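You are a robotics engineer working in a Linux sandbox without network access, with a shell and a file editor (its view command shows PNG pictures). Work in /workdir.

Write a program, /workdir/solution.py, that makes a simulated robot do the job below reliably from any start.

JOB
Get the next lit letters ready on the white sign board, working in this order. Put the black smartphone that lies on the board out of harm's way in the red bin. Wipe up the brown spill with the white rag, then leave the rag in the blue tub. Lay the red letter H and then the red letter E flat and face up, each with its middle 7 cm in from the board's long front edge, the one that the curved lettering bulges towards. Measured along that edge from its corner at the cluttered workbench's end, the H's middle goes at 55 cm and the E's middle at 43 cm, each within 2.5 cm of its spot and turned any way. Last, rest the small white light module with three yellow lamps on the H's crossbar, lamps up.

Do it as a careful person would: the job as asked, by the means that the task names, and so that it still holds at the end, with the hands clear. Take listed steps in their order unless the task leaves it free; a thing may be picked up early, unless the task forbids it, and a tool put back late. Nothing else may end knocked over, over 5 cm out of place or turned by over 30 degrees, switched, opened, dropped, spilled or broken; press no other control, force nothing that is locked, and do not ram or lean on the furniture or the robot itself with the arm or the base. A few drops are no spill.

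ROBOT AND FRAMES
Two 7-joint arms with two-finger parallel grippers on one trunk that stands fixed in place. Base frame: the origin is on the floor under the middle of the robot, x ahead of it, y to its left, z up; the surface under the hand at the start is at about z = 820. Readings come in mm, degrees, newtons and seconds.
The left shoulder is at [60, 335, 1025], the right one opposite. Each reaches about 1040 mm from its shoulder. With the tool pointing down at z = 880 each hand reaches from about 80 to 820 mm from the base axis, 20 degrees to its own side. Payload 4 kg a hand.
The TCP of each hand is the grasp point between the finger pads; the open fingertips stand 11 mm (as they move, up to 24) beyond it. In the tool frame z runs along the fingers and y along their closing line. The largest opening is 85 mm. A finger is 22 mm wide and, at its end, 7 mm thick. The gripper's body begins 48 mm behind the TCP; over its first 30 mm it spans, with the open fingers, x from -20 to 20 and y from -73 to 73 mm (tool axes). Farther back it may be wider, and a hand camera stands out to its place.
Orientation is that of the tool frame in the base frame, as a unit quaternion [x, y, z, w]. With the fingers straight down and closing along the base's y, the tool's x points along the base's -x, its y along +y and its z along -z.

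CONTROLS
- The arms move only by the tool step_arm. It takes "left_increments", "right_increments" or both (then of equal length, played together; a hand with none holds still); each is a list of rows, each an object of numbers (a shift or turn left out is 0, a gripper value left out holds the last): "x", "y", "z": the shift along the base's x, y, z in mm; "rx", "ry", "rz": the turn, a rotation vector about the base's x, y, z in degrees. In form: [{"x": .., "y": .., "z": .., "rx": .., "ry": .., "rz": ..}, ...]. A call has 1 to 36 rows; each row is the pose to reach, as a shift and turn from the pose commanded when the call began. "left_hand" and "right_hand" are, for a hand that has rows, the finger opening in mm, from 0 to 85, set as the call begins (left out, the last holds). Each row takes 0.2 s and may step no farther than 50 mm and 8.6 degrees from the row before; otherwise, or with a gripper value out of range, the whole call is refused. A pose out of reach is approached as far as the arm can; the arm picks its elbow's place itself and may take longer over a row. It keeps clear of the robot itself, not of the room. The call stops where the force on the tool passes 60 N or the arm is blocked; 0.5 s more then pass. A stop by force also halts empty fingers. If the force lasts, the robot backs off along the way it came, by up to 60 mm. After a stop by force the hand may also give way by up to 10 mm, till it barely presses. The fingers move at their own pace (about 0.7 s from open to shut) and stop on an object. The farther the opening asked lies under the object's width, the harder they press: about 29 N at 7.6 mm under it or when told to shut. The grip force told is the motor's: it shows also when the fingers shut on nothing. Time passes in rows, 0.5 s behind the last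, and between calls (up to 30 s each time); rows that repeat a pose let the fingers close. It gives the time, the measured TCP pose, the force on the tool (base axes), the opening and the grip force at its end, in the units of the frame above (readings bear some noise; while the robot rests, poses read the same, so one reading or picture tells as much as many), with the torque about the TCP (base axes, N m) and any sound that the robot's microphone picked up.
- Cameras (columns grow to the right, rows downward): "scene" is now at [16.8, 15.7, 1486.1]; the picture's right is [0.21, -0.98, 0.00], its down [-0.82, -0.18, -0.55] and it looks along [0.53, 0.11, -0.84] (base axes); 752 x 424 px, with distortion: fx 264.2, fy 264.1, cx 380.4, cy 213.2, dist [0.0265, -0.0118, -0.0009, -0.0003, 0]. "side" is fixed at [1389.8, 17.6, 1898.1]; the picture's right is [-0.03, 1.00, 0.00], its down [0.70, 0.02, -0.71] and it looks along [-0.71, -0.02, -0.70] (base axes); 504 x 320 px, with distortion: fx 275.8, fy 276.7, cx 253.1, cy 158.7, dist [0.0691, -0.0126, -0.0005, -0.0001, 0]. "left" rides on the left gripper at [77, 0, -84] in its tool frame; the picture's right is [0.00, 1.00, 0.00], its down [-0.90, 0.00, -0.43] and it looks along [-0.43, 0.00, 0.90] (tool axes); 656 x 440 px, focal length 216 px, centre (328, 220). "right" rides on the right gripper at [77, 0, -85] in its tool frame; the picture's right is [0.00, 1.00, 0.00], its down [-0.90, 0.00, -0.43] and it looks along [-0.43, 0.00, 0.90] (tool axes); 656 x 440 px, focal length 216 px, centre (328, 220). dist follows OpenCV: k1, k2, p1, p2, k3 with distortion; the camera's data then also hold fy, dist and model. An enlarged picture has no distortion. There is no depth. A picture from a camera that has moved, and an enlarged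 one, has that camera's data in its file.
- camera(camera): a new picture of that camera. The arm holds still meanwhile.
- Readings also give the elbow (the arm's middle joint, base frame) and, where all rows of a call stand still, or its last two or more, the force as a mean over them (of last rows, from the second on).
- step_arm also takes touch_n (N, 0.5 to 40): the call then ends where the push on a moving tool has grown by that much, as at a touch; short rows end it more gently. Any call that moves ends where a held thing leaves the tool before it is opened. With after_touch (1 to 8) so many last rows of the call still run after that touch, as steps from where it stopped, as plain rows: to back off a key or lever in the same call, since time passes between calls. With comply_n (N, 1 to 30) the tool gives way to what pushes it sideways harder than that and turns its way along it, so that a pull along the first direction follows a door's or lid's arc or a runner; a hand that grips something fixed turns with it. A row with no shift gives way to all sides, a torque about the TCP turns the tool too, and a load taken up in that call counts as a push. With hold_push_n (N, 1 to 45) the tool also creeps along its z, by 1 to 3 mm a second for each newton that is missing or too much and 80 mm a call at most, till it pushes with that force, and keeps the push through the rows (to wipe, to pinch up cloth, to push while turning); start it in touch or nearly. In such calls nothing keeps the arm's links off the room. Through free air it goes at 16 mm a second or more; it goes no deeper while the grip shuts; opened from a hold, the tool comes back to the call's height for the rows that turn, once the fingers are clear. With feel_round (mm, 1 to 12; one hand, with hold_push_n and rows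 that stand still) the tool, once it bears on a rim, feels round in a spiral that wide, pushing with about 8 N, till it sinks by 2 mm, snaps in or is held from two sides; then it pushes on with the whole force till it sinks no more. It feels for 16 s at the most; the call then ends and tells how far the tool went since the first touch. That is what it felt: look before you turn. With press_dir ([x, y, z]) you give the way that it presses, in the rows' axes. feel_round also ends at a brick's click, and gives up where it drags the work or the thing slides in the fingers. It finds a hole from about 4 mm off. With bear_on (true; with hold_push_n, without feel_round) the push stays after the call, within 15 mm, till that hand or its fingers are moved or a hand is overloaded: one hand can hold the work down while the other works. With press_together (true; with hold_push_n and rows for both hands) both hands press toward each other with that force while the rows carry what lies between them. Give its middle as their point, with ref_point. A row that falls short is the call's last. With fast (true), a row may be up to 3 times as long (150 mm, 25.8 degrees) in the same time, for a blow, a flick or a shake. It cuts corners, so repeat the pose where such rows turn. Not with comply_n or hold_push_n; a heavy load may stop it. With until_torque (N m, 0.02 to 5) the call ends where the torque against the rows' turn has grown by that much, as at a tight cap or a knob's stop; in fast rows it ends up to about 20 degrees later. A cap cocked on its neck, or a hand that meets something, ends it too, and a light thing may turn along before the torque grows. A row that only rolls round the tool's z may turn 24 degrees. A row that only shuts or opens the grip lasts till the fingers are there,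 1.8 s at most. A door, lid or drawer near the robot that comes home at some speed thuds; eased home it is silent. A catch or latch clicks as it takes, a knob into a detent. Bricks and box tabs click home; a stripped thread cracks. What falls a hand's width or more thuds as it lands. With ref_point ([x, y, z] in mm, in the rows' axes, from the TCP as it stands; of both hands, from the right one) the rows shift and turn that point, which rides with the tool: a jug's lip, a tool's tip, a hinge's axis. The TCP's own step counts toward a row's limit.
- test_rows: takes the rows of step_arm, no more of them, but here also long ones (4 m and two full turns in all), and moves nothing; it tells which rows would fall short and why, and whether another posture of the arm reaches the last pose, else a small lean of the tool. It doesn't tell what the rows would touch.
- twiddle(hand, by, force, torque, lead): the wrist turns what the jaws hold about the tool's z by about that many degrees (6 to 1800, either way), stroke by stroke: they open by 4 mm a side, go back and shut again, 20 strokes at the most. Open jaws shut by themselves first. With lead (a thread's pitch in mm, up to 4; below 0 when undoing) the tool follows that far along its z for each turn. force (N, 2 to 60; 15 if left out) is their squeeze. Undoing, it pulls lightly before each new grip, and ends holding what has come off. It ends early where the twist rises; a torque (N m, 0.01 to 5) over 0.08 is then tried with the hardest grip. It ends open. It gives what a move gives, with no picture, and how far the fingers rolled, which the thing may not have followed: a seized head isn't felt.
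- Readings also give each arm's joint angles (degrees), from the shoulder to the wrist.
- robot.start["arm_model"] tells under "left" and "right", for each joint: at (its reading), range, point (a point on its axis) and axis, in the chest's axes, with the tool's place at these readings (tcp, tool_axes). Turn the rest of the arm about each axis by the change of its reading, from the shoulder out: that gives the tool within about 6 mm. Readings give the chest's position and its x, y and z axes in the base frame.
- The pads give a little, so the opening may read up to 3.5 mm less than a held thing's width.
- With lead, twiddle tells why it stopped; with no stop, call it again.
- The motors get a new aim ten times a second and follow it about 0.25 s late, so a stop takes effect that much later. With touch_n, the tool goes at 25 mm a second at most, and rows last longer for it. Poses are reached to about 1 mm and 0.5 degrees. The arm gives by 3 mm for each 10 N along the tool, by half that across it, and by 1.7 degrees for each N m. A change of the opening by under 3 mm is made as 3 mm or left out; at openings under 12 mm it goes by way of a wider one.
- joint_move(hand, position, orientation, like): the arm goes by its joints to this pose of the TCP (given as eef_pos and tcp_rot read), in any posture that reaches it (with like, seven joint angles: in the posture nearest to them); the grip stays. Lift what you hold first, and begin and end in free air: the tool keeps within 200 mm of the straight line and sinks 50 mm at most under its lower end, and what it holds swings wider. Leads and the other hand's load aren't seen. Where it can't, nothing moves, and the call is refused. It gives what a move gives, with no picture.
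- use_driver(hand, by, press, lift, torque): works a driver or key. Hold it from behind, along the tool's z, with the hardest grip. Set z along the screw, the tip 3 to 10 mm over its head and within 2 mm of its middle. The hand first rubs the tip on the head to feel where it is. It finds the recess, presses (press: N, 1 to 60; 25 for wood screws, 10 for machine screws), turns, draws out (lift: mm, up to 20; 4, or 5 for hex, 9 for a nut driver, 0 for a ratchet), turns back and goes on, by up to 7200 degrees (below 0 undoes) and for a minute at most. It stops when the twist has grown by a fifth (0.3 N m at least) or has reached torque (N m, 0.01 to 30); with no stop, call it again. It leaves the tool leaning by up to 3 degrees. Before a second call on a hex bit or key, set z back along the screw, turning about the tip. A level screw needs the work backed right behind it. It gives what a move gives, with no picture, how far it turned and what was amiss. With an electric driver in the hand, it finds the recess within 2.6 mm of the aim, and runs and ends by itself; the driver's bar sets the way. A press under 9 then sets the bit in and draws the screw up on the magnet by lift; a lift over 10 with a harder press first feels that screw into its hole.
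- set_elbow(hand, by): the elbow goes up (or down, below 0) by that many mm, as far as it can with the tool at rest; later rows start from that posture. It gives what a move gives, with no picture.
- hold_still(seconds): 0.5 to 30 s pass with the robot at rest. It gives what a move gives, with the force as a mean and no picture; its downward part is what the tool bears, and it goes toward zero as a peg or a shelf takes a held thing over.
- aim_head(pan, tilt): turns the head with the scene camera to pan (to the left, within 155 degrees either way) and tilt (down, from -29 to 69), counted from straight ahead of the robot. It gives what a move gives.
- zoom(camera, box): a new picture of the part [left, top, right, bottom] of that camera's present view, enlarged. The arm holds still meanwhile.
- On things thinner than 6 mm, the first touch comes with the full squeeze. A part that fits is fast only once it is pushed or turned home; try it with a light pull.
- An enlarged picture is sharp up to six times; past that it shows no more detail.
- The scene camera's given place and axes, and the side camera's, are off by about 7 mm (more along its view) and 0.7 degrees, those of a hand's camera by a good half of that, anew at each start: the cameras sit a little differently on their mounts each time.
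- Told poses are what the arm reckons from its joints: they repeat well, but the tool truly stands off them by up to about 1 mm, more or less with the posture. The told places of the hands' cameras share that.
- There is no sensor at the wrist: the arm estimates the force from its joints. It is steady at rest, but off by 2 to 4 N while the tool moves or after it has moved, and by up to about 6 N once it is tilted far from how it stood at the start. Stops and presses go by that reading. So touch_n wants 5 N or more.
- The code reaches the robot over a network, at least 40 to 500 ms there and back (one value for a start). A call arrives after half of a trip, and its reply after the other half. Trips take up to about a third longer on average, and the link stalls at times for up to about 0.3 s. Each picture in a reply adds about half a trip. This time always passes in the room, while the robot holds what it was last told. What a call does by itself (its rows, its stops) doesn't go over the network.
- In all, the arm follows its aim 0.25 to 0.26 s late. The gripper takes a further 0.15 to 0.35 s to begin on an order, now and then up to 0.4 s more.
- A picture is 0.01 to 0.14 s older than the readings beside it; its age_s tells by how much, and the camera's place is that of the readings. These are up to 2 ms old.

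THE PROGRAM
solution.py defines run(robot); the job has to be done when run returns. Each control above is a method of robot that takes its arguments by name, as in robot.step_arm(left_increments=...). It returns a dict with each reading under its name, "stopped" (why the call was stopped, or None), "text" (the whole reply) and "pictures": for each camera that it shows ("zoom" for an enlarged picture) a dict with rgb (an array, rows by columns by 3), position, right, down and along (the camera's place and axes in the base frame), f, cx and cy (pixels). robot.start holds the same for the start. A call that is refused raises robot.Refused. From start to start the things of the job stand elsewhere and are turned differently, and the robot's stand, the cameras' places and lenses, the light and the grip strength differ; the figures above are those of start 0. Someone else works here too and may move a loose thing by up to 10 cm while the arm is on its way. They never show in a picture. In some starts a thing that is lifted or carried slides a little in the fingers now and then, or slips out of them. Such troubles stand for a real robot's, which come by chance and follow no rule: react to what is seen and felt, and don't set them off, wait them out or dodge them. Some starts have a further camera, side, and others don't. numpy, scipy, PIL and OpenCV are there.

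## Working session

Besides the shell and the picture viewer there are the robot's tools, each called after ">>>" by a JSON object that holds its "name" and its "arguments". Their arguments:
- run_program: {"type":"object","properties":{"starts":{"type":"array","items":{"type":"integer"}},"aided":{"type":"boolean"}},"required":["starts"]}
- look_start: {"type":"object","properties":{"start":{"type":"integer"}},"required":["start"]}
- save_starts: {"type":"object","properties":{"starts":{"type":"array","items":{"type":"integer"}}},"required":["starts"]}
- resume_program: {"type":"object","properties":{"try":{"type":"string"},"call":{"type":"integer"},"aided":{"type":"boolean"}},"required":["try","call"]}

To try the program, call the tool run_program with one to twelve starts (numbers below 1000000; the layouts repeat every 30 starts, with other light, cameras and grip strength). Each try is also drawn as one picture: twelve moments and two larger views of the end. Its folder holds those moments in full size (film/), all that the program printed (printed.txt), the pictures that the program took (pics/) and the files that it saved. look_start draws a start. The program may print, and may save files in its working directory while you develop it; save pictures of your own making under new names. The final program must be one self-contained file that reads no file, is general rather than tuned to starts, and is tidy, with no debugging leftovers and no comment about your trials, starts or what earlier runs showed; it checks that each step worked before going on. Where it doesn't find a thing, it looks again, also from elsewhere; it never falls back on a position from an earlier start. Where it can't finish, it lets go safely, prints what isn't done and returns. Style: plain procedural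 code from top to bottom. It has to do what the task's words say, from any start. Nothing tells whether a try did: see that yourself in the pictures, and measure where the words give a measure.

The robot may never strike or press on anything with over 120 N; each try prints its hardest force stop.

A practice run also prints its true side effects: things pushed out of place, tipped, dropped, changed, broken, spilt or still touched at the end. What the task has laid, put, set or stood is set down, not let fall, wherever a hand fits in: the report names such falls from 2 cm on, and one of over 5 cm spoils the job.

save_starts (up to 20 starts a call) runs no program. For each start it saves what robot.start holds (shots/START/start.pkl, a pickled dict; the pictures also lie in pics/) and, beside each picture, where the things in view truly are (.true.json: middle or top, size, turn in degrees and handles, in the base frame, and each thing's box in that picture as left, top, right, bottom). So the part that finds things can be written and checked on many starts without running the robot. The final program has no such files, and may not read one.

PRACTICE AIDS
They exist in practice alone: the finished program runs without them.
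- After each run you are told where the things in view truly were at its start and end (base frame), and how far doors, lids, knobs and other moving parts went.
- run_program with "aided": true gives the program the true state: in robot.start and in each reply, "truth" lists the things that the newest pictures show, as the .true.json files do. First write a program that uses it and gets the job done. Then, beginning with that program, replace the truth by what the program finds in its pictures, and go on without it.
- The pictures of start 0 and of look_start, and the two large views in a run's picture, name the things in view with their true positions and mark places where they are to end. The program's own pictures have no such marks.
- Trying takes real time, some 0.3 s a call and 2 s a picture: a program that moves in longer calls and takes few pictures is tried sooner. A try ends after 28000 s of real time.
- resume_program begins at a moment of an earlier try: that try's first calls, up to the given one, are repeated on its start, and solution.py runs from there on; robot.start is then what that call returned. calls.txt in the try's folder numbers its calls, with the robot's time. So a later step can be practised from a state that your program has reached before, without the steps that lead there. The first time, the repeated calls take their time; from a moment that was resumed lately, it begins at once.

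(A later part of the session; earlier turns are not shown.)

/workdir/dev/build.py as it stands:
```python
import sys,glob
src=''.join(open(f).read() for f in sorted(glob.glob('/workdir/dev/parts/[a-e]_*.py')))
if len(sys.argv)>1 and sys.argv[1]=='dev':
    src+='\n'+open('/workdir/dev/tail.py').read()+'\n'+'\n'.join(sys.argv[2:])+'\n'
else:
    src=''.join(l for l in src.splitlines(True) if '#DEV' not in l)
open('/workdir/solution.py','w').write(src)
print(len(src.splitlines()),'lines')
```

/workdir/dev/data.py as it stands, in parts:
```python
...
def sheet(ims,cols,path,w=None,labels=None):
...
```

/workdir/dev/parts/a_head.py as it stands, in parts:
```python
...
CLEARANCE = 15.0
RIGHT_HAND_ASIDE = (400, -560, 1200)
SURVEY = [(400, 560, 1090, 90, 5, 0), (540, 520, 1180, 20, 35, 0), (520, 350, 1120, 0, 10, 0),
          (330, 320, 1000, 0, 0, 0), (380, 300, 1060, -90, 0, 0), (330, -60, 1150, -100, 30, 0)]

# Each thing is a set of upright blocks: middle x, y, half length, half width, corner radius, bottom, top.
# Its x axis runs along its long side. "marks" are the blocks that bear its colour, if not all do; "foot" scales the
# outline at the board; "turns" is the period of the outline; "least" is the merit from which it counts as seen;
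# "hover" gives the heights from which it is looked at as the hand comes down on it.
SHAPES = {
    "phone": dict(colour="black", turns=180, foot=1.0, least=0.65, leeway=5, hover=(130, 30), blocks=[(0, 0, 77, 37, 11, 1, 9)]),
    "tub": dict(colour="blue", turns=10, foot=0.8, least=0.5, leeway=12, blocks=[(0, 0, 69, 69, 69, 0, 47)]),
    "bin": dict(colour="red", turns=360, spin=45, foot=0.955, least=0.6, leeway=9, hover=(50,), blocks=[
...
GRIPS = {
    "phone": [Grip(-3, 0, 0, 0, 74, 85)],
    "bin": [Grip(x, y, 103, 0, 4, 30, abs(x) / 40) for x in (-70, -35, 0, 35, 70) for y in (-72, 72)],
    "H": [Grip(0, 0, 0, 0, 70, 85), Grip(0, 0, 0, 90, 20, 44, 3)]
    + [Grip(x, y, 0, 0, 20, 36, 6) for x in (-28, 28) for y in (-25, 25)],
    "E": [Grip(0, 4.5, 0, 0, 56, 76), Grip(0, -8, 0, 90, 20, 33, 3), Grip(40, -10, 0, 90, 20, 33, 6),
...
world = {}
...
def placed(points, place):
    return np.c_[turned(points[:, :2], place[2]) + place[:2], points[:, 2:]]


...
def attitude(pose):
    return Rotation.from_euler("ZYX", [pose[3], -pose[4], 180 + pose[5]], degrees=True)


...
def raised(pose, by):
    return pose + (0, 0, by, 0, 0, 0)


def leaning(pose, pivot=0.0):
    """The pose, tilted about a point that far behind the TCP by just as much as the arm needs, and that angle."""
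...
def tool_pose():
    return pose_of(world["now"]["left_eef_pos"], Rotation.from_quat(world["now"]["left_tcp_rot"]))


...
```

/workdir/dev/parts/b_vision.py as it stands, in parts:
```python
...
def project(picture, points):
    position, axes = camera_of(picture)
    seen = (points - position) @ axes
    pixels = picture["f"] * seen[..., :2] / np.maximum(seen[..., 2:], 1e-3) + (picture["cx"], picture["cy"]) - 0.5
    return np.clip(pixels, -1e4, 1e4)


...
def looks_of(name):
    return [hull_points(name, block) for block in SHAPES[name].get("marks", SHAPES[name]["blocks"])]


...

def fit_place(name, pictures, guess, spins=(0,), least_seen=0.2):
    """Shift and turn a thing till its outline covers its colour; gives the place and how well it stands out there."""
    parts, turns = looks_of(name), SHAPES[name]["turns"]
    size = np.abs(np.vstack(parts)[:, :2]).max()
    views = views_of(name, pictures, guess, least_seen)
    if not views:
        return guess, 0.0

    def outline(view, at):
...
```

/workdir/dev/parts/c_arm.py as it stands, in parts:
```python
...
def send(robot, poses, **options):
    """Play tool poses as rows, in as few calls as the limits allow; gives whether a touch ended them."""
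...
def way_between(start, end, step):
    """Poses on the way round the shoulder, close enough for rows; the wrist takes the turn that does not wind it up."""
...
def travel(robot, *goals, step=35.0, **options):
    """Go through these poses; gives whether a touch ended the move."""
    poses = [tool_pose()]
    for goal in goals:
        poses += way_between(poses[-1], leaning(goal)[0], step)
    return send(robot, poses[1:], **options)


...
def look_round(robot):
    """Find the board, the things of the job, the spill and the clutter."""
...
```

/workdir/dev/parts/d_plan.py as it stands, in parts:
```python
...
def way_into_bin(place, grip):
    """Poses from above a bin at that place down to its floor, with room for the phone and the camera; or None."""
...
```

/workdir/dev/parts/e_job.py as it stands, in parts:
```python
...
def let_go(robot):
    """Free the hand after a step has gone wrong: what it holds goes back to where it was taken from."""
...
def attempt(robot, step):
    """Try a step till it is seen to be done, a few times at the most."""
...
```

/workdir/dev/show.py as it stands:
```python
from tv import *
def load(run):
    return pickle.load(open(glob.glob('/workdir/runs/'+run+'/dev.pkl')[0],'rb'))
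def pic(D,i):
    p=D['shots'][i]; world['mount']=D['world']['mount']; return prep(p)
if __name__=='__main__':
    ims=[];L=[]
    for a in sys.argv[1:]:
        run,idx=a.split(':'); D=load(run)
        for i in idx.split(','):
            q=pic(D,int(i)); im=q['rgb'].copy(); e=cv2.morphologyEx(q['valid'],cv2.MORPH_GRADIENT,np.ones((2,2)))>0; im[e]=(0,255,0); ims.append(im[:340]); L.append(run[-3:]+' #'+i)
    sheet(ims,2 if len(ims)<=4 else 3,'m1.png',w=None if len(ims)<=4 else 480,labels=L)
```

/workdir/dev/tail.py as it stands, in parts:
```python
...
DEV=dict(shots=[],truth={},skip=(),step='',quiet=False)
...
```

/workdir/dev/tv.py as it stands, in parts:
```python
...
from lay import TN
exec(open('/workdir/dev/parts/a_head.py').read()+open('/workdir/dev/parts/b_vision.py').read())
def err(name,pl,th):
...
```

View /workdir/dev/m1.png

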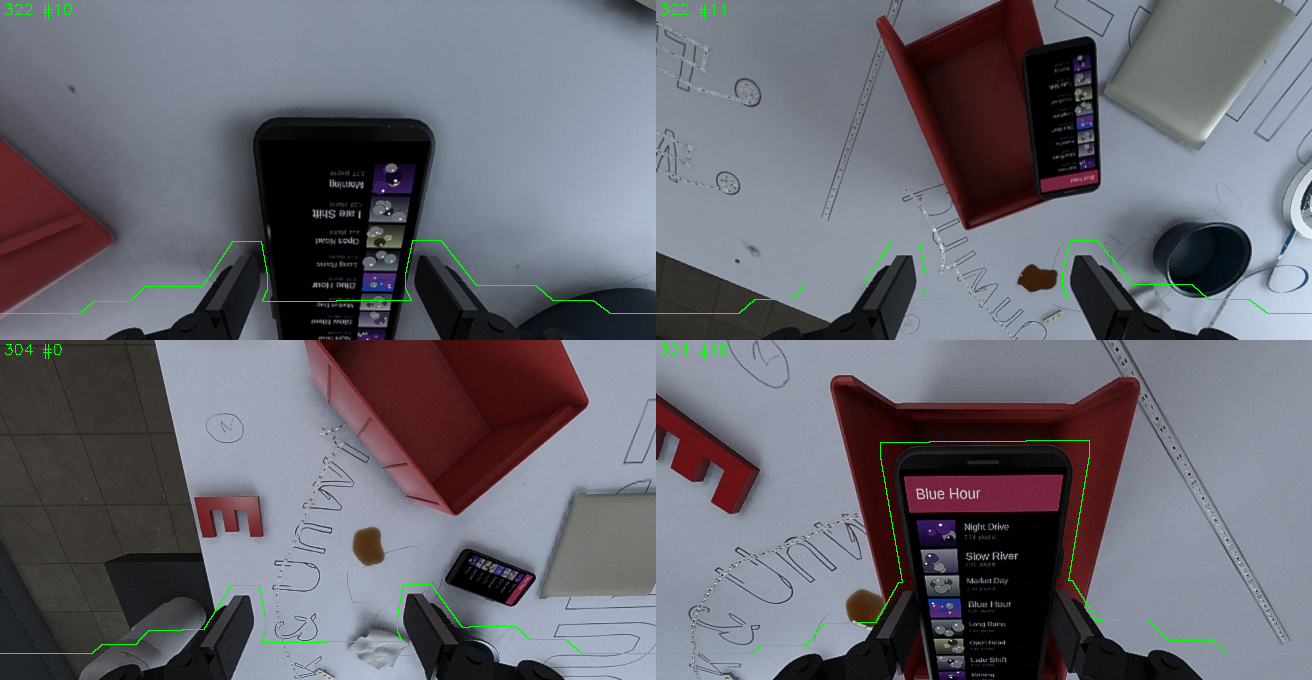

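```bash
cd /workdir/dev; cat > exp1.py <<'EOF'
def run(robot):
    world.update(now=robot.start, mount=np.zeros(6), at={'bin':np.array([713.,687,49])}, held=None, failed=[], clutter=np.zeros((0, 3)))
    def rel():
        now=world['now']; t=[t for t in now['truth'] if t['name']=='black smartphone']
        if not t:
            r=robot.camera(camera='left'); t=[t for t in r['truth'] if t['name']=='black smartphone']
        p=tool_pose(); print(round(now['clock'],1),np.round(p),np.round(attitude(p).inv().apply(np.array(t[0]['centre'])-p[:3]),1),t[0]['tilt'],now['left_opening'],now['left_grasp_force'],now['left_contact_force'],now['stopped'])
    rel(); g=GRIPS['phone'][0]._replace(yaw=180)
    travel(robot, raised(tool_pose(), CLEARANCE + 5), step=4); rel()
    way=way_into_bin(world['at']['bin'],g); here=tool_pose()
    poses=way_between(here,leaning(raised(here,way[0][2]-here[2]))[0],35); poses+=way_between(poses[-1],way[0],35)
    for p in poses:
        try: send(robot,[p])
        except RuntimeError as e: print(e); rel(); break
        rel()
EOF
python3 build.py dev "$(cat exp1.py)"
```

```text
1111 lines
```

>>> {"name": "resume_program", "arguments": {"try": "014_start322", "call": 33, "aided": true}}

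```text
start 322: the program ran to its end; ended at 90 s after 8 calls; force stops 0; side effects: parts bin was pushed out of place; phone was dropped, not set down; black smartphone was let fall 14 cm into its place; picture: runs/015_start322/film.png
truly, at the start (base frame, mm): black smartphone middle [714.0, 441.0, 825.0], turned 108.0 degrees; parts bin middle [902.0, 791.0, 883.0], turned 140.0 degrees; white rag middle [555.0, 248.0, 827.0], its own corners [[487.0, 243.0, 822.0], [508.0, 218.0, 821.0], [590.0, 191.0, 821.0], [558.0, 189.0, 827.0]], 52% lying open; blue plastic tub middle [702.0, 256.0, 843.0], turned 82.0 degrees; red letter h middle [310.0, 711.0, 825.0], turned -90.0 degrees; sign board top [640.0, 300.0, 820.0], turned -90.0 degrees; red letter e middle [272.0, 473.0, 825.0], turned -90.0 degrees; light module middle [461.0, 394.0, 822.0], turned -27.0 degrees; curled blue liner scrap middle [405.0, -19.0, 834.0], its own corners [[438.0, -92.0, 837.0], [435.0, 11.0, 829.0], [439.0, 13.0, 827.0], [438.0, -87.0, 837.0]], 66% lying open; self-adhesive light strip middle [534.0, 10.0, 829.0], its own corners [[502.0, 5.0, 821.0], [881.0, 145.0, 823.0], [881.0, 145.0, 829.0], [501.0, 0.0, 821.0]], 98% lying open; blue backing liner middle [535.0, 10.0, 829.0], its own corners [[462.0, 21.0, 826.0], [880.0, 146.0, 823.0], [880.0, 146.0, 829.0], [461.0, 17.0, 822.0]], 99% lying open
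truly, at the end (base frame, mm): black smartphone middle [703.0, 523.0, 825.0], turned 130.0 degrees; parts bin middle [712.0, 693.0, 883.0], turned 136.0 degrees; white rag middle [555.0, 248.0, 827.0], its own corners [[487.0, 243.0, 822.0], [508.0, 218.0, 821.0], [590.0, 191.0, 821.0], [558.0, 189.0, 827.0]], 52% lying open; blue plastic tub middle [702.0, 256.0, 843.0], turned 82.0 degrees; red letter h middle [310.0, 711.0, 825.0], turned -90.0 degrees; sign board top [640.0, 300.0, 820.0], turned -90.0 degrees; red letter e middle [272.0, 473.0, 825.0], turned -90.0 degrees; light module middle [461.0, 394.0, 822.0], turned -27.0 degrees; silver foil pouch middle [956.0, 460.0, 823.0]
80.3 [716. 442. 835.  19.  -0.  -0.] [-2.2  0.7  9.6] 0 74.0 24.3 [-0.1, 2.8, -2.1] None
82.1 [716. 443. 855.  19.  -0.  -0.] [-2.2 -0.   9.8] 0 74.0 24.5 [-0.1, 3.3, -5.4] None
82.9 [716. 442. 887.  19.  -0.   0.] [-1.9  0.7 10.2] 0 74.0 24.5 [1.8, 1.1, -4.8] None
83.7 [716. 443. 924.  19.  -0.   0.] [-2.3  0.3  9.5] 0 74.0 24.9 [-0.1, 3.0, -3.4] None
84.4 [716. 442. 958.  19.   0.  -1.] [-2.1  0.6 14.9] 1 74.0 24.1 [1.3, 3.5, -1.2] None
85.4 [716. 443. 993.  19.   0.  -0.] [-2.5 -0.1 15.4] 1 74.0 24.5 [1.1, 2.3, -2.0] None
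86.1 [723. 472. 993.  22.   2.  -1.] [-2.1  0.5 15.9] 3 74.0 25.0 [0.7, 2.2, -1.9] None
the arm fell short (stopped in row 1 (left hand): the held thing left the tool; the commanded pose is now the measured one)
90.1 [728. 502. 992.  27.   4.  -1.] [-22.6 -33.9 165.5] 0 0.0 20.1 [0.3, 1.4, -1.2] None
```

```bash
cd /workdir/dev; cat > ed.py <<'EOF'
def sub(f,a,b):
    f='/workdir/dev/parts/'+f
    s=open(f).read(); assert s.count(a)==1,(f,a,s.count(a)); open(f,'w').write(s.replace(a,b))
def between(f,a,b,new):
    f='/workdir/dev/parts/'+f
    s=open(f).read(); i=s.index(a); j=s.index(b,i) if b else len(s); open(f,'w').write(s[:i]+new+s[j:])
A,V,C,P,E='a_head.py','b_vision.py','c_arm.py','d_plan.py','e_job.py'
EOF
python3 - <<'EOF'
from ed import *
sub(V,'least_seen=0.2','least_seen=0.08')
between(A,'SURVEY = ','\n\n# Each thing','''SURVEY = [(330, 720, 1090, 90, 10, 0), (430, 540, 1090, 75, 5, 0), (540, 520, 1180, 20, 35, 0),
          (520, 350, 1120, 0, 10, 0), (330, 320, 1000, 0, 0, 0), (380, 300, 1060, -90, 0, 0),
          (330, -60, 1150, -100, 30, 0)]''')
EOF
cat >> exp1.py <<'EOF'
    let_go(robot); world['at']={}; look_round(robot); attempt(robot,stow_phone)
    pickle.dump(dict(shots=DEV['shots'],world={k:v for k,v in world.items() if k in('at','mount','board','spill','clutter')}),open('dev.pkl','wb'))
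EOF
python3 build.py dev "$(cat exp1.py)"
cat > t4.py <<'EOF'
from show import *
D=load('014*322'); ims=[]
for i in (8,9,10):
    q=pic(D,i); im=q['rgb'].copy(); t=[t for t in q['truth'] if t['name']=='black smartphone'][0]
    pl=np.array([*t['centre'][:2],t['yaw']+90])
    for part in looks_of('phone'):
        cv2.polylines(im,[cv2.convexHull(project(q,placed(part,pl)).round().astype(np.int32))],True,(0,255,0))
    ims+=[im[40:320,200:460],(q['black']*q['valid']*255)[40:320,200:460]]
sheet(ims,6,'m1.png')
EOF
python3 t4.py
```

```text
1114 lines
```

>>> {"name": "resume_program", "arguments": {"try": "014_start322", "call": 33, "aided": true}}

```text
start 322: the program ran to its end; ended at 136 s after 32 calls; force stops 0; side effects: parts bin was pushed out of place; phone was dropped, not set down; black smartphone was let fall 15 cm into its place; picture: runs/016_start322/film.png
truly, at the start (base frame, mm): black smartphone middle [714.0, 441.0, 825.0], turned 108.0 degrees; parts bin middle [902.0, 791.0, 883.0], turned 140.0 degrees; white rag middle [555.0, 248.0, 827.0], its own corners [[487.0, 243.0, 822.0], [508.0, 218.0, 821.0], [590.0, 191.0, 821.0], [558.0, 189.0, 827.0]], 52% lying open; blue plastic tub middle [702.0, 256.0, 843.0], turned 82.0 degrees; red letter h middle [310.0, 711.0, 825.0], turned -90.0 degrees; sign board top [640.0, 300.0, 820.0], turned -90.0 degrees; red letter e middle [272.0, 473.0, 825.0], turned -90.0 degrees; light module middle [461.0, 394.0, 822.0], turned -27.0 degrees; curled blue liner scrap middle [405.0, -19.0, 834.0], its own corners [[438.0, -92.0, 837.0], [435.0, 11.0, 829.0], [439.0, 13.0, 827.0], [438.0, -87.0, 837.0]], 66% lying open; self-adhesive light strip middle [534.0, 10.0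, 829.0], its own corners [[502.0, 5.0, 821.0], [881.0, 145.0, 823.0], [881.0, 145.0, 829.0], [501.0, 0.0, 821.0]], 98% lying open; blue backing liner middle [535.0, 10.0, 829.0], its own corners [[462.0, 21.0, 826.0], [880.0, 146.0, 823.0], [880.0, 146.0, 829.0], [461.0, 17.0, 822.0]], 99% lying open
truly, at the end (base frame, mm): black smartphone middle [734.0, 700.0, 829.0], turned 140.0 degrees; parts bin middle [716.0, 689.0, 883.0], turned 139.0 degrees; white rag middle [555.0, 248.0, 827.0], its own corners [[487.0, 243.0, 822.0], [508.0, 218.0, 821.0], [590.0, 191.0, 821.0], [558.0, 189.0, 827.0]], 52% lying open; blue plastic tub middle [702.0, 256.0, 843.0], turned 82.0 degrees; red letter h middle [310.0, 711.0, 825.0], turned -90.0 degrees; sign board top [640.0, 300.0, 820.0], turned -90.0 degrees; red letter e middle [272.0, 473.0, 825.0], turned -90.0 degrees; light module middle [461.0, 394.0, 822.0], turned -27.0 degrees
truly, parts that move: black smartphone side button slides from 0 (shut) to 1 (open) mm: -0 at the start, -0 to -0 on the way, -0 at the end
80.3 [716. 442. 835.  19.  -0.  -0.] [-2.2  0.7  9.6] 0 74.0 24.3 [-0.1, 2.8, -2.1] None
82.1 [716. 443. 854.  19.  -0.  -0.] [-2.   0.   9.4] 0 74.0 24.5 [-0.6, 3.6, -5.2] None
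82.9 [716. 442. 887.  19.  -0.   0.] [-2.7  0.4 10.2] 0 74.0 24.5 [1.4, 1.1, -4.5] None
83.7 [716. 443. 924.  19.  -0.   0.] [-2.5  0.3  9.5] 0 74.0 24.9 [-0.3, 2.9, -3.2] None
84.6 [716. 442. 959.  19.   0.  -1.] [-2.1  0.8  9.2] 0 74.0 24.0 [1.1, 3.1, -0.6] None
85.6 [716. 443. 994.  19.   0.  -0.] [-1.9  0.1  9.6] 0 74.0 25.2 [1.9, 2.2, -2.9] None
87.1 [723. 472. 991.  23.   2.  -1.] [-1.8  0.5  9.9] 2 74.0 25.3 [0.6, 2.4, -1.6] None
88.2 [728. 502. 992.  27.   3.  -1.] [-2.6  0.1  9.2] 4 74.0 24.8 [1.2, 1.9, -1.4] None
89.2 [731. 533. 992.  31.   5.  -2.] [-1.8  0.5  9.2] 6 74.0 24.6 [-1.8, 2.2, -3.6] None
90.7 [733. 565. 991.  34.   7.  -3.] [-1.8  0.5  9.7] 8 74.0 25.0 [-0.1, 2.5, -1.3] None
91.6 [735. 597. 993.  38.   9.  -4.] [-2.4  0.1  9.7] 10 74.0 25.0 [-0.8, 1.8, -1.8] None
93.1 [734. 632. 993.  42.  11.  -4.] [-2.7  0.6 10.1] 11 74.0 24.2 [0.6, 0.5, -2.0] None
94.9 [732. 662. 992.  46.  13.  -5.] [-3.3  0.7 13.8] 15 74.0 24.9 [1.6, 2.5, -2.2] None
95.8 [728. 696. 992.  50.  14.  -6.] [-3.3  0.5 14.4] 16 74.0 25.0 [-1.5, 1.4, -4.1] None
  #6 phone UNSEEN  [0.43, 0.16] 
  #6 tub [698 256   0]  [0.96] err -4.0 0.0 0.0
  #6 bin [714 689 409]  [0.84] err -1.9 -0.5 0.1
  #6 H [308 709   0]  [0.83, 0.57] err -1.8 -1.7 -0.3
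  #6 E [268 473   1]  [0.89, 0.48] err -3.6 -0.4 0.6
  #6 module [459 393 152]  [0.67] err -2.5 -1.2 -0.5
  #6 rag [551 250   0]  [0.68, 0.14] err -4.3 1.9 0.0
== put the phone in the bin t=122
  #7 bin [714 688 409] moved 0 [0.86] err -2.0 -0.6 -0.1
  floor covered 0.33
```

View /workdir/dev/m1.png

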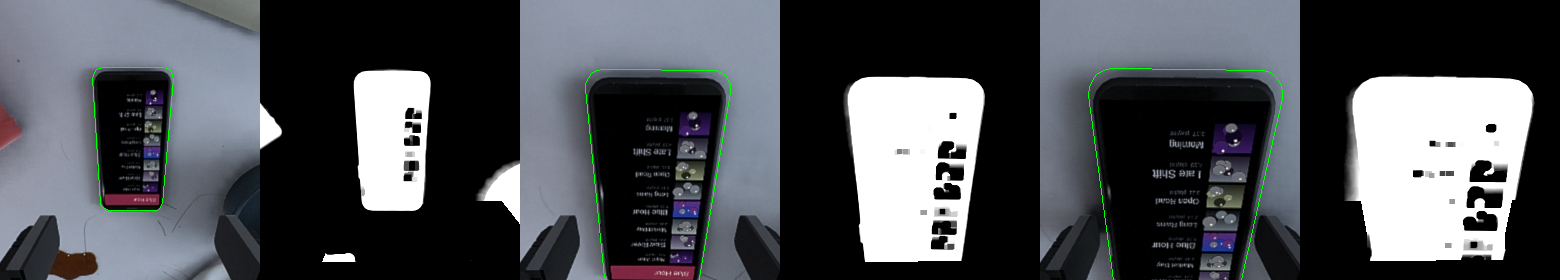

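```bash
cd /workdir/dev; python3 - <<'EOF'
from ed import *
sub(A,'''"phone": dict(colour="black", turns=180, foot=1.0, least=0.65, leeway=5, hover=(130, 30), blocks=[(0, 0, 77, 37, 11, 1, 9)]),''','''"phone": dict(colour="black", turns=180, foot=1.0, least=0.65, leeway=5, hover=(130, 30),
                  blocks=[(0, 0, 77, 37, 11, 1, 9)], marks=[(0, 0, 74.5, 35.5, 11, 1, 9)]),''')
EOF
cat > exp1.py <<'EOF'
def run(robot):
    world.update(now=robot.start, mount=np.zeros(6), at={'bin':np.array([713.,687,49])}, held=None, failed=[], clutter=np.zeros((0, 3)))
    travel(robot, raised(tool_pose(), 130), step=30)
    let_go(robot); world['at']={}; look_round(robot); attempt(robot,stow_phone)
    pickle.dump(dict(shots=DEV['shots'],world={k:v for k,v in world.items() if k in('at','mount','board','spill','clutter')}),open('dev.pkl','wb'))
EOF
python3 build.py dev "$(cat exp1.py)"
```

```text
1103 lines
```

>>> {"name": "resume_program", "arguments": {"try": "014_start322", "call": 33, "aided": true}}

```text
start 322: the program ran to its end; ended at 149 s after 44 calls; force stops 0; side effects: parts bin was pushed out of place; picture: runs/017_start322/film.png
truly, at the start (base frame, mm): black smartphone middle [714.0, 441.0, 825.0], turned 108.0 degrees; parts bin middle [902.0, 791.0, 883.0], turned 140.0 degrees; white rag middle [555.0, 248.0, 827.0], its own corners [[487.0, 243.0, 822.0], [508.0, 218.0, 821.0], [590.0, 191.0, 821.0], [558.0, 189.0, 827.0]], 52% lying open; blue plastic tub middle [702.0, 256.0, 843.0], turned 82.0 degrees; red letter h middle [310.0, 711.0, 825.0], turned -90.0 degrees; sign board top [640.0, 300.0, 820.0], turned -90.0 degrees; red letter e middle [272.0, 473.0, 825.0], turned -90.0 degrees; light module middle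 [461.0, 394.0, 822.0], turned -27.0 degrees; curled blue liner scrap middle [405.0, -19.0, 834.0], its own corners [[438.0, -92.0, 837.0], [435.0, 11.0, 829.0], [439.0, 13.0, 827.0], [438.0, -87.0, 837.0]], 66% lying open; self-adhesive light strip middle [534.0, 10.0, 829.0], its own corners [[502.0, 5.0, 821.0], [881.0, 145.0, 823.0], [881.0, 145.0, 829.0], [501.0, 0.0, 821.0]], 98% lying open; blue backing liner middle [535.0, 10.0, 829.0], its own corners [[462.0, 21.0, 826.0], [880.0, 146.0, 823.0], [880.0, 146.0, 829.0], [461.0, 17.0, 822.0]], 99% lying open
truly, at the end (base frame, mm): black smartphone middle [739.0, 497.0, 825.0], turned 111.0 degrees; parts bin middle [716.0, 688.0, 883.0], turned 139.0 degrees; white rag middle [555.0, 248.0, 827.0], its own corners [[487.0, 243.0, 822.0], [508.0, 218.0, 821.0], [590.0, 191.0, 821.0], [558.0, 189.0, 827.0]], 52% lying open; blue plastic tub middle [702.0, 256.0, 843.0], turned 82.0 degrees; red letter h middle [310.0, 711.0, 825.0], turned -90.0 degrees; sign board top [640.0, 300.0, 820.0], turned -90.0 degrees; red letter e middle [272.0, 473.0, 825.0], turned -90.0 degrees; light module middle [461.0, 394.0, 822.0], turned -27.0 degrees
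truly, parts that move: black smartphone side button slides from 0 (shut) to 1 (open) mm: -0 at the start, -0 to -0 on the way, -0 at the end
  #6 phone [707 440 202]  [0.93, 0.41] err -5.3 -1.1 0.2
  #6 tub [697 256   0]  [0.96] err -5.3 -0.1 0.0
  #6 bin [714 688 409]  [0.95] err -2.4 -0.5 0.1
  #6 H [308 709   0]  [0.83, 0.57] err -1.6 -1.7 -0.3
  #6 E [268 473   1]  [0.89, 0.48] err -3.6 -0.4 0.6
  #6 module [458 393 152]  [0.67, 0.2] err -3.2 -1.4 -0.5
  #6 rag [549 250   0]  [0.7, 0.14] err -5.8 1.7 0.0
== put the phone in the bin t=108
  #7 bin [713 687 409] moved 1 [0.98] err -2.9 -1.0 -0.1
  floor covered 0.0
  #8 phone [710 441 202] moved 3 [0.93] err -1.9 -0.4 0.2
  still phone [27.9 56.6 -0.2] 0.9
  #10 phone [737 497 202] moved 63 [0.9] err -1.6 0.3 1.0
Trouble: there is no way to take hold of the phone.
  #11 bin [714 688 410] moved 1 [0.97] err -2.3 -0.2 0.7
  floor covered 0.0
Trouble: there is no way to take hold of the phone.
  #12 bin [714 687  50] moved 1 [0.96] err -2.2 -1.5 0.5
  floor covered 0.0
Trouble: there is no way to take hold of the phone.
  #13 bin [714 687 410] moved 0 [0.96] err -2.3 -1.2 0.7
  floor covered 0.0
Trouble: there is no way to take hold of the phone.
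  #14 bin [713 687  50] moved 0 [0.96] err -2.5 -1.1 0.7
  floor covered 0.0
Trouble: there is no way to take hold of the phone.
```

```bash
cd /workdir; python3 -c "
import pickle
s=pickle.load(open('shots/0/start.pkl','rb'))
m=s['arm_model']['left']
for k,v in (m.items() if isinstance(m,dict) else enumerate(m)): print(k,v)
"; python3 -c "
import pickle
for n in range(30):
    s=pickle.load(open('/workdir/shots/%d/start.pkl'%n,'rb')); print(s['left_joint angles'][6],end=' ')
"; grep -l "left the tool" runs/*/printed.txt; for r in runs/007* runs/008*; do echo $r; grep -E "^[0-9.]+ |MOVE|slid" $r/printed.txt | cut -c1-150 | head -3; done 2>/dev/null | head -40
```

```text
at [-2.42, 0.71, 10.43, 80.12, -0.15, 99.17, -167.29]
range [[-175.0, 175.0], [-126.0, 126.0], [-175.0, 175.0], [2.0, 145.0], [-175.0, 175.0], [-117.0, 117.0], [-175.0, 175.0]]
point [[60.0, 330.0, -128.4], [59.8, 335.4, 0.0], [62.1, 341.8, 210.4], [66.1, 335.7, 420.7], [268.1, 375.2, 454.0], [370.1, 398.2, 470.9], [370.3, 398.0, 303.4]]
axis [[0.0, 0.0, -1.0], [-0.0423, 0.9991, 0.0], [0.0123, 0.0005, 0.9999], [-0.2223, 0.975, 0.0022], [0.9625, 0.2191, 0.1597], [-0.2219, 0.9751, -0.0004], [0.0004, -0.0003, -1.0]]
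slides [False, False, False, False, False, False, False]
tcp [370.3, 398.0, 161.4]
tool_axes [[-1.0, -0.002, -0.0004], [-0.002, 1.0, -0.0003], [0.0004, -0.0003, -1.0]]
-167.3 -153.5 -159.3 -146.9 -150.8 -167.8 -147.8 -148.0 -160.3 -163.3 -147.6 -165.8 -147.8 -166.3 -154.8 154.2 -154.1 -165.4 -147.2 -152.3 -148.4 -163.8 -169.1 -155.2 -164.4 -158.9 -141.3 -143.2 -146.8 -164.6 runs/006_start14/printed.txt
runs/008_start134/printed.txt
runs/015_start322/printed.txt
runs/007_start14
12.0 [617.8, 426.0, 834.9] [-0.2, -0.1, -0.1] [-0.08, -0.09, -0.01] 85.1 0.1 [-16.0, 46.8, -11.4, 76.9, 9.9, 57.1, -14.3] []
14.3 [617.7, 425.7, 835.5] [-0.7, -0.1, -0.3] [0.05, -0.15, 0.04] 74.0 24.7 [-16.1, 46.7, -11.5, 77.0, 9.8, 57.1, -14.1] []
19.3 [617.7, 426.1, 850.0] [0.1, 0.7, -1.6] [-0.06, 0.04, -0.07] 74.0 25.3 [-16.2, 45.6, -11.6, 76.2, 9.5, 59.0, -13.9] []
runs/007_start44
12.1 [618.2, 425.6, 835.6] [-0.1, -1.2, -0.1] [0.13, 0.03, 0.05] 85.2 0.0 [-15.3, 46.8, -10.2, 76.6, 8.8, 57.4, -13.6] []
14.6 [617.7, 425.7, 835.7] [-1.6, -1.9, 0.7] [0.4, -0.38, 0.06] 73.9 41.1 [-15.2, 46.7, -10.1, 76.8, 8.9, 57.3, -13.7] []
19.6 [617.3, 426.0, 849.8] [-0.7, 0.3, -3.0] [0.0, -0.1, -0.02] 73.9 41.3 [-15.3, 45.6, -10.2, 76.0, 8.6, 59.3, -13.5] []
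runs/008_start104
MOVE [618. 426. 830.] stopped in row 10 (left hand): the force on the tool changed by as much as was asked; the commanded pose now lies on the row's l
runs/008_start134
MOVE [ 500  300 1000] stopped in row 6 (left hand): the held thing left the tool; the commanded pose is now the measured one
MOVE [618. 426. 830.] stopped in row 8 (left hand): the force on the tool changed by as much as was asked; the commanded pose now lies on the row's li
runs/008_start14
MOVE [618. 426. 830.] stopped in row 10 (left hand): the force on the tool changed by as much as was asked; the commanded pose now lies on the row's l
runs/008_start164
MOVE [618. 426. 830.] stopped in row 10 (left hand): the force on the tool changed by as much as was asked; the commanded pose now lies on the row's l
runs/008_start194
MOVE [618. 426. 830.] stopped in row 7 (left hand): the force on the tool changed by as much as was asked; the commanded pose now lies on the row's li
runs/008_start74
MOVE [618. 426. 830.] stopped in row 5 (left hand): the force on the tool changed by as much as was asked; the commanded pose now lies on the row's li
```

```bash
cd /workdir; for r in runs/008*; do echo "$r: $(grep -v MOVE $r/printed.txt | cut -c1-90 | head -14 | tr '\n' '|')"; done | cut -c1-900; grep -n "def run" -A32 runs/008_start14/solution.py | cut -c1-170
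```

```text
runs/008_start104:  15.0 [618. 426. 837.] rel [ 3.2 -0.7 11.8] -73.0 0 73.8 21.9| 16.6 [619. 426. 850.] rel [ 2.4 -0.2 12.3] -73.0 0 73.8 21.7| 18.0 [618. 425. 900.] rel [ 3.3 -0.7 12.1] -73.0 0 73.8 21.4| 19.9 [ 618.  426. 1000.] rel [ 2.7 -0.1 12.2] -73.0 0 73.8 21.5| 23.1 [ 400.  200. 1000.] rel [ 2.5  0.2 11.9] -73.0 0 73.8 22.2| 25.1 [400. 200. 900.] rel [ 3. -0. 12.] -73.0 0 73.8 21.9| 27.2 [500. 301. 950.] rel [ 2.9 -0.6 12.2] -133.0 0 73.8 21.8| 29.7 [ 500.  300. 1000.] rel [ 2.9 -0.5 11.4] -73.0 30 73.8 21.3| 31.7 [ 618.  426. 1000.] rel [ 2.9 -0.2 11.6] -73.0 0 73.8 21.5| 35.0 [ 400.  200. 1000.] rel [ 3.   0.1 12.4] -73.0 0 73.8 21.9| 36.9 [400. 200. 900.] rel [ 3.  -0.3 11.7] -73.0 0 73.8 22.3| 39.1 [501. 301. 950.] rel [ 2.8 -0.5 12.2] -133.0 0 73.8 21.9| 41.5 [ 500.  300. 1000.] rel [ 3.4 -0.6 11.7] -73.0 30 73.8 21.6| 43.4 [ 619.  426. 1000.] rel [ 2.6 -0.4 12.4] -73.0 0 7
runs/008_start134:  13.3 [618. 426. 835.] rel [ 3.2  0.2 10.3] -73.0 0 74.0 42.0| 14.9 [618. 426. 850.] rel [ 2.7 -0.2 10.3] -73.0 0 74.0 42.5| 16.3 [618. 426. 900.] rel [ 2.7  0.2 10.4] -73.0 0 74.0 42.5| 18.4 [ 618.  426. 1000.] rel [ 2.8  0.  10.8] -73.0 0 74.0 42.4| 21.6 [ 400.  200. 1000.] rel [ 3.   0.3 10.4] -73.0 0 74.0 42.8| 23.6 [400. 200. 900.] rel [ 2.7 -0.5 10.7] -73.0 0 74.0 42.5| 25.8 [500. 300. 950.] rel [ 2.8 -0.3 10.8] -133.0 0 74.0 42.6| 28.2 [ 501.  300. 1000.] rel [ 2.6  0.2 10.8] -73.0 30 74.0 42.3| 30.1 [ 618.  426. 1000.] rel [ 2.5 -0.1 10.8] -73.0 0 74.0 42.6| 33.3 [ 399.  200. 1000.] rel [ 2.8 -0.2 18.1] -73.0 2 74.0 42.0| 35.3 [400. 199. 900.] rel [ 2.2  0.  17.6] -73.0 2 74.0 41.4| 37.6 [500. 301. 950.] rel [ 2.5  0.1 17.8] -133.0 1 74.0 41.6| 39.5 [500. 300. 982.] rel [-11.4 123.3 150.2] 59.0 177 23.6 0.0| 41.6 [618. 426. 999.] rel [-154.2  205.5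  171. ] 60.0
runs/008_start14:  14.3 [618. 426. 836.] rel [ 3.5 -0.3 10.5] -73.0 0 74.0 24.7| 16.1 [618. 426. 851.] rel [ 2.9 -0.1 10.9] -73.0 0 74.0 24.9| 17.7 [618. 426. 900.] rel [ 2.9  0.2 10.4] -73.0 0 74.0 24.8| 19.8 [ 618.  426. 1000.] rel [ 2.8  0.1 10.9] -73.0 0 74.0 24.8| 23.2 [ 400.  200. 1000.] rel [ 3.6 -0.2 10.5] -73.0 0 74.0 24.6| 25.4 [400. 200. 900.] rel [ 3.3 -0.3 10.6] -73.0 0 74.0 24.4| 27.8 [500. 301. 949.] rel [ 3.6  0.3 11.1] -133.0 0 74.0 24.7| 31.2 [ 501.  299. 1001.] rel [ 2.8  0.  10.4] -73.0 30 74.0 24.6| 34.1 [ 617.  426. 1001.] rel [ 3.6  0.4 10.9] -73.0 0 74.0 24.8| 37.5 [ 399.  200. 1001.] rel [ 3.4  0.5 10.7] -73.0 0 74.0 24.6| 39.7 [400. 200. 900.] rel [ 3.7 -0.1 10.5] -73.0 0 74.0 24.2| 42.0 [500. 300. 951.] rel [ 3.3  0.3 10.6] -133.0 0 74.0 24.4| 44.7 [ 500.  300. 1001.] rel [ 3.7 -0.3 11.1] -73.0 30 74.0 24.7| 46.9 [ 618.  426. 1001.] rel [ 3.2  0.2 10.6] -73.0 0
runs/008_start164:  14.1 [618. 426. 836.] rel [ 3.6  0.3 11. ] -73.0 0 74.0 30.8| 15.8 [618. 427. 850.] rel [ 2.8  0.4 11. ] -73.0 0 74.0 30.7| 17.3 [618. 427. 900.] rel [ 2.9  0.5 11.4] -73.0 0 74.0 30.7| 19.4 [ 618.  426. 1001.] rel [ 2.9  0.2 11.9] -73.0 0 74.0 30.8| 22.8 [ 399.  200. 1000.] rel [ 2.9  0.1 11.4] -73.0 0 74.0 30.9| 24.9 [400. 200. 900.] rel [ 3.7 -0.1 11.9] -73.0 0 74.0 29.9| 27.2 [500. 301. 950.] rel [ 2.7 -0.3 11.2] -133.0 0 74.0 30.6| 29.9 [ 500.  300. 1001.] rel [ 3.   0.5 11.7] -73.0 30 74.0 30.8| 32.0 [ 618.  426. 1001.] rel [ 3.1  0.3 11.6] -73.0 0 74.0 30.2| 35.3 [ 399.  200. 1000.] rel [ 2.7  0.3 10.8] -73.0 0 74.0 30.7| 37.4 [400. 200. 900.] rel [ 3.3 -0.2 11.5] -73.0 0 74.0 30.6| 39.7 [499. 300. 950.] rel [ 3.6 -0.1 11.7] -133.0 0 74.0 31.0| 42.3 [ 499.  300. 1000.] rel [ 3.2  0.6 12. ] -73.0 30 74.0 30.9| 44.5 [ 618.  426. 1000.] rel [ 3.6 -0.1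 11.7] -73.0 
runs/008_start194:  14.6 [618. 426. 836.] rel [ 3.4 -0.3 10.8] -73.0 0 73.9 32.5| 16.4 [618. 426. 850.] rel [ 3.8 -0.2 10.9] -73.0 0 73.9 33.2| 18.0 [618. 426. 900.] rel [ 3.3 -0.2 11.1] -73.0 0 73.9 32.5| 20.2 [ 618.  426. 1000.] rel [ 2.9 -0.5 10.5] -73.0 0 73.9 32.9| 23.6 [ 399.  200. 1000.] rel [ 3.1 -0.2 10.8] -73.0 0 73.9 33.1| 25.8 [400. 200. 900.] rel [ 3.5 -0.3 11.3] -73.0 0 73.9 32.4| 28.2 [500. 300. 950.] rel [ 3.1  0.1 11.2] -133.0 0 73.9 33.4| 30.9 [ 500.  299. 1000.] rel [ 3.5 -1.2 10.6] -73.0 30 73.9 33.1| 33.2 [ 619.  426. 1000.] rel [ 3.5  0.1 11.5] -73.0 0 73.9 32.2| 36.6 [ 400.  200. 1000.] rel [ 3.  -0.  11.5] -73.0 0 73.9 32.7| 38.8 [400. 200. 900.] rel [ 3.3 -0.6 10.7] -73.0 0 73.9 32.1| 41.2 [500. 300. 950.] rel [ 2.7 -0.6 17.7] -133.0 2 73.9 32.0| 44.0 [ 500.  300. 1000.] rel [ 3.3 -0.2 17.9] -73.0 28 73.9 33.1| 46.2 [618. 426. 999.] rel [ 3.5 -0.2 17.4] -73.0 2 7
runs/008_start74:  18.8 [621. 427. 845.] rel [-36.6  33.9  20.1] -71.0 0 19.7 33.8| 20.4 [620. 427. 853.] rel [-38.4  40.5  28.3] -75.0 0 0.0 31.5| 22.6 [618. 426. 900.] rel [-36.4  40.2  75.8] -75.0 0 0.0 31.9| 24.7 [ 618.  426. 1000.] rel [-36.   40.  175.3] -75.0 0 0.0 32.2| 28.1 [ 400.  200. 1000.] rel [ 238.7 -111.9  174.7] -75.0 0 0.0 32.2| 30.1 [400. 200. 900.] rel [ 238.5 -112.4   74.6] -75.0 0 0.0 32.3| 32.4 [500. 300. 950.] rel [  17.  -121.2  124.2] -75.0 0 0.0 32.4| 35.0 [ 500.  300. 1000.] rel [ 10.9 -45.9 208.6] -75.0 0 0.0 32.3| 37.1 [ 618.  427. 1000.] rel [-36.9  39.6 175.2] -75.0 0 0.0 31.8| 40.4 [ 399.  200. 1000.] rel [ 237.8 -112.5  176.7] -75.0 0 0.0 32.4| 42.4 [400. 200. 900.] rel [ 238.2 -111.9   74.7] -75.0 0 0.0 32.6| 44.9 [500. 300. 949.] rel [  16.5 -121.2  124.2] -75.0 0 0.0 32.2| 47.5 [ 500.  300. 1000.] rel [ 10.9 -45.6 208.2] -75.0 0 0.0 31.6|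 49.8 [ 618. 
50:def run(robot):
51-    keep(robot.start)
52-    th=tr(robot)
53-    r=move(robot,[330,-330,1150],h='right')
54-    p=np.array(th['black smartphone']['centre']); y=th['black smartphone']['yaw']+90
55-    g=p-3*unit(y)
56-    move(robot,[500,400,1050],down(y))
57-    move(robot,[g[0],g[1],870],down(y))
58-    move(robot,[g[0],g[1],835.5],down(y),step=5); 
59-    ph(grip(robot,0,n=6))
60-    ph(move(robot,[g[0],g[1],850],down(y),step=3))
61-    ph(move(robot,[g[0],g[1],900],down(y),step=15))
62-    ph(move(robot,[g[0],g[1],1000],down(y),step=15))
63-    for k in range(2):
64-        ph(move(robot,[400,200,1000],down(y),step=25))
65-        ph(move(robot,[400,200,900],down(y),step=15))
66-        ph(move(robot,[500,300,950],down(y-60),step=25))
67-        ph(move(robot,[500,300,1000],down(y,30),step=25))
68-        ph(move(robot,[g[0],g[1],1000],down(y),step=25))
69-    ph(move(robot,[g[0],g[1],860],down(y),step=15))
70-    ph(move(robot,[g[0],g[1],830],down(y),step=3,touch_n=6))
71-    ph(grip(robot,85,n=6))
```

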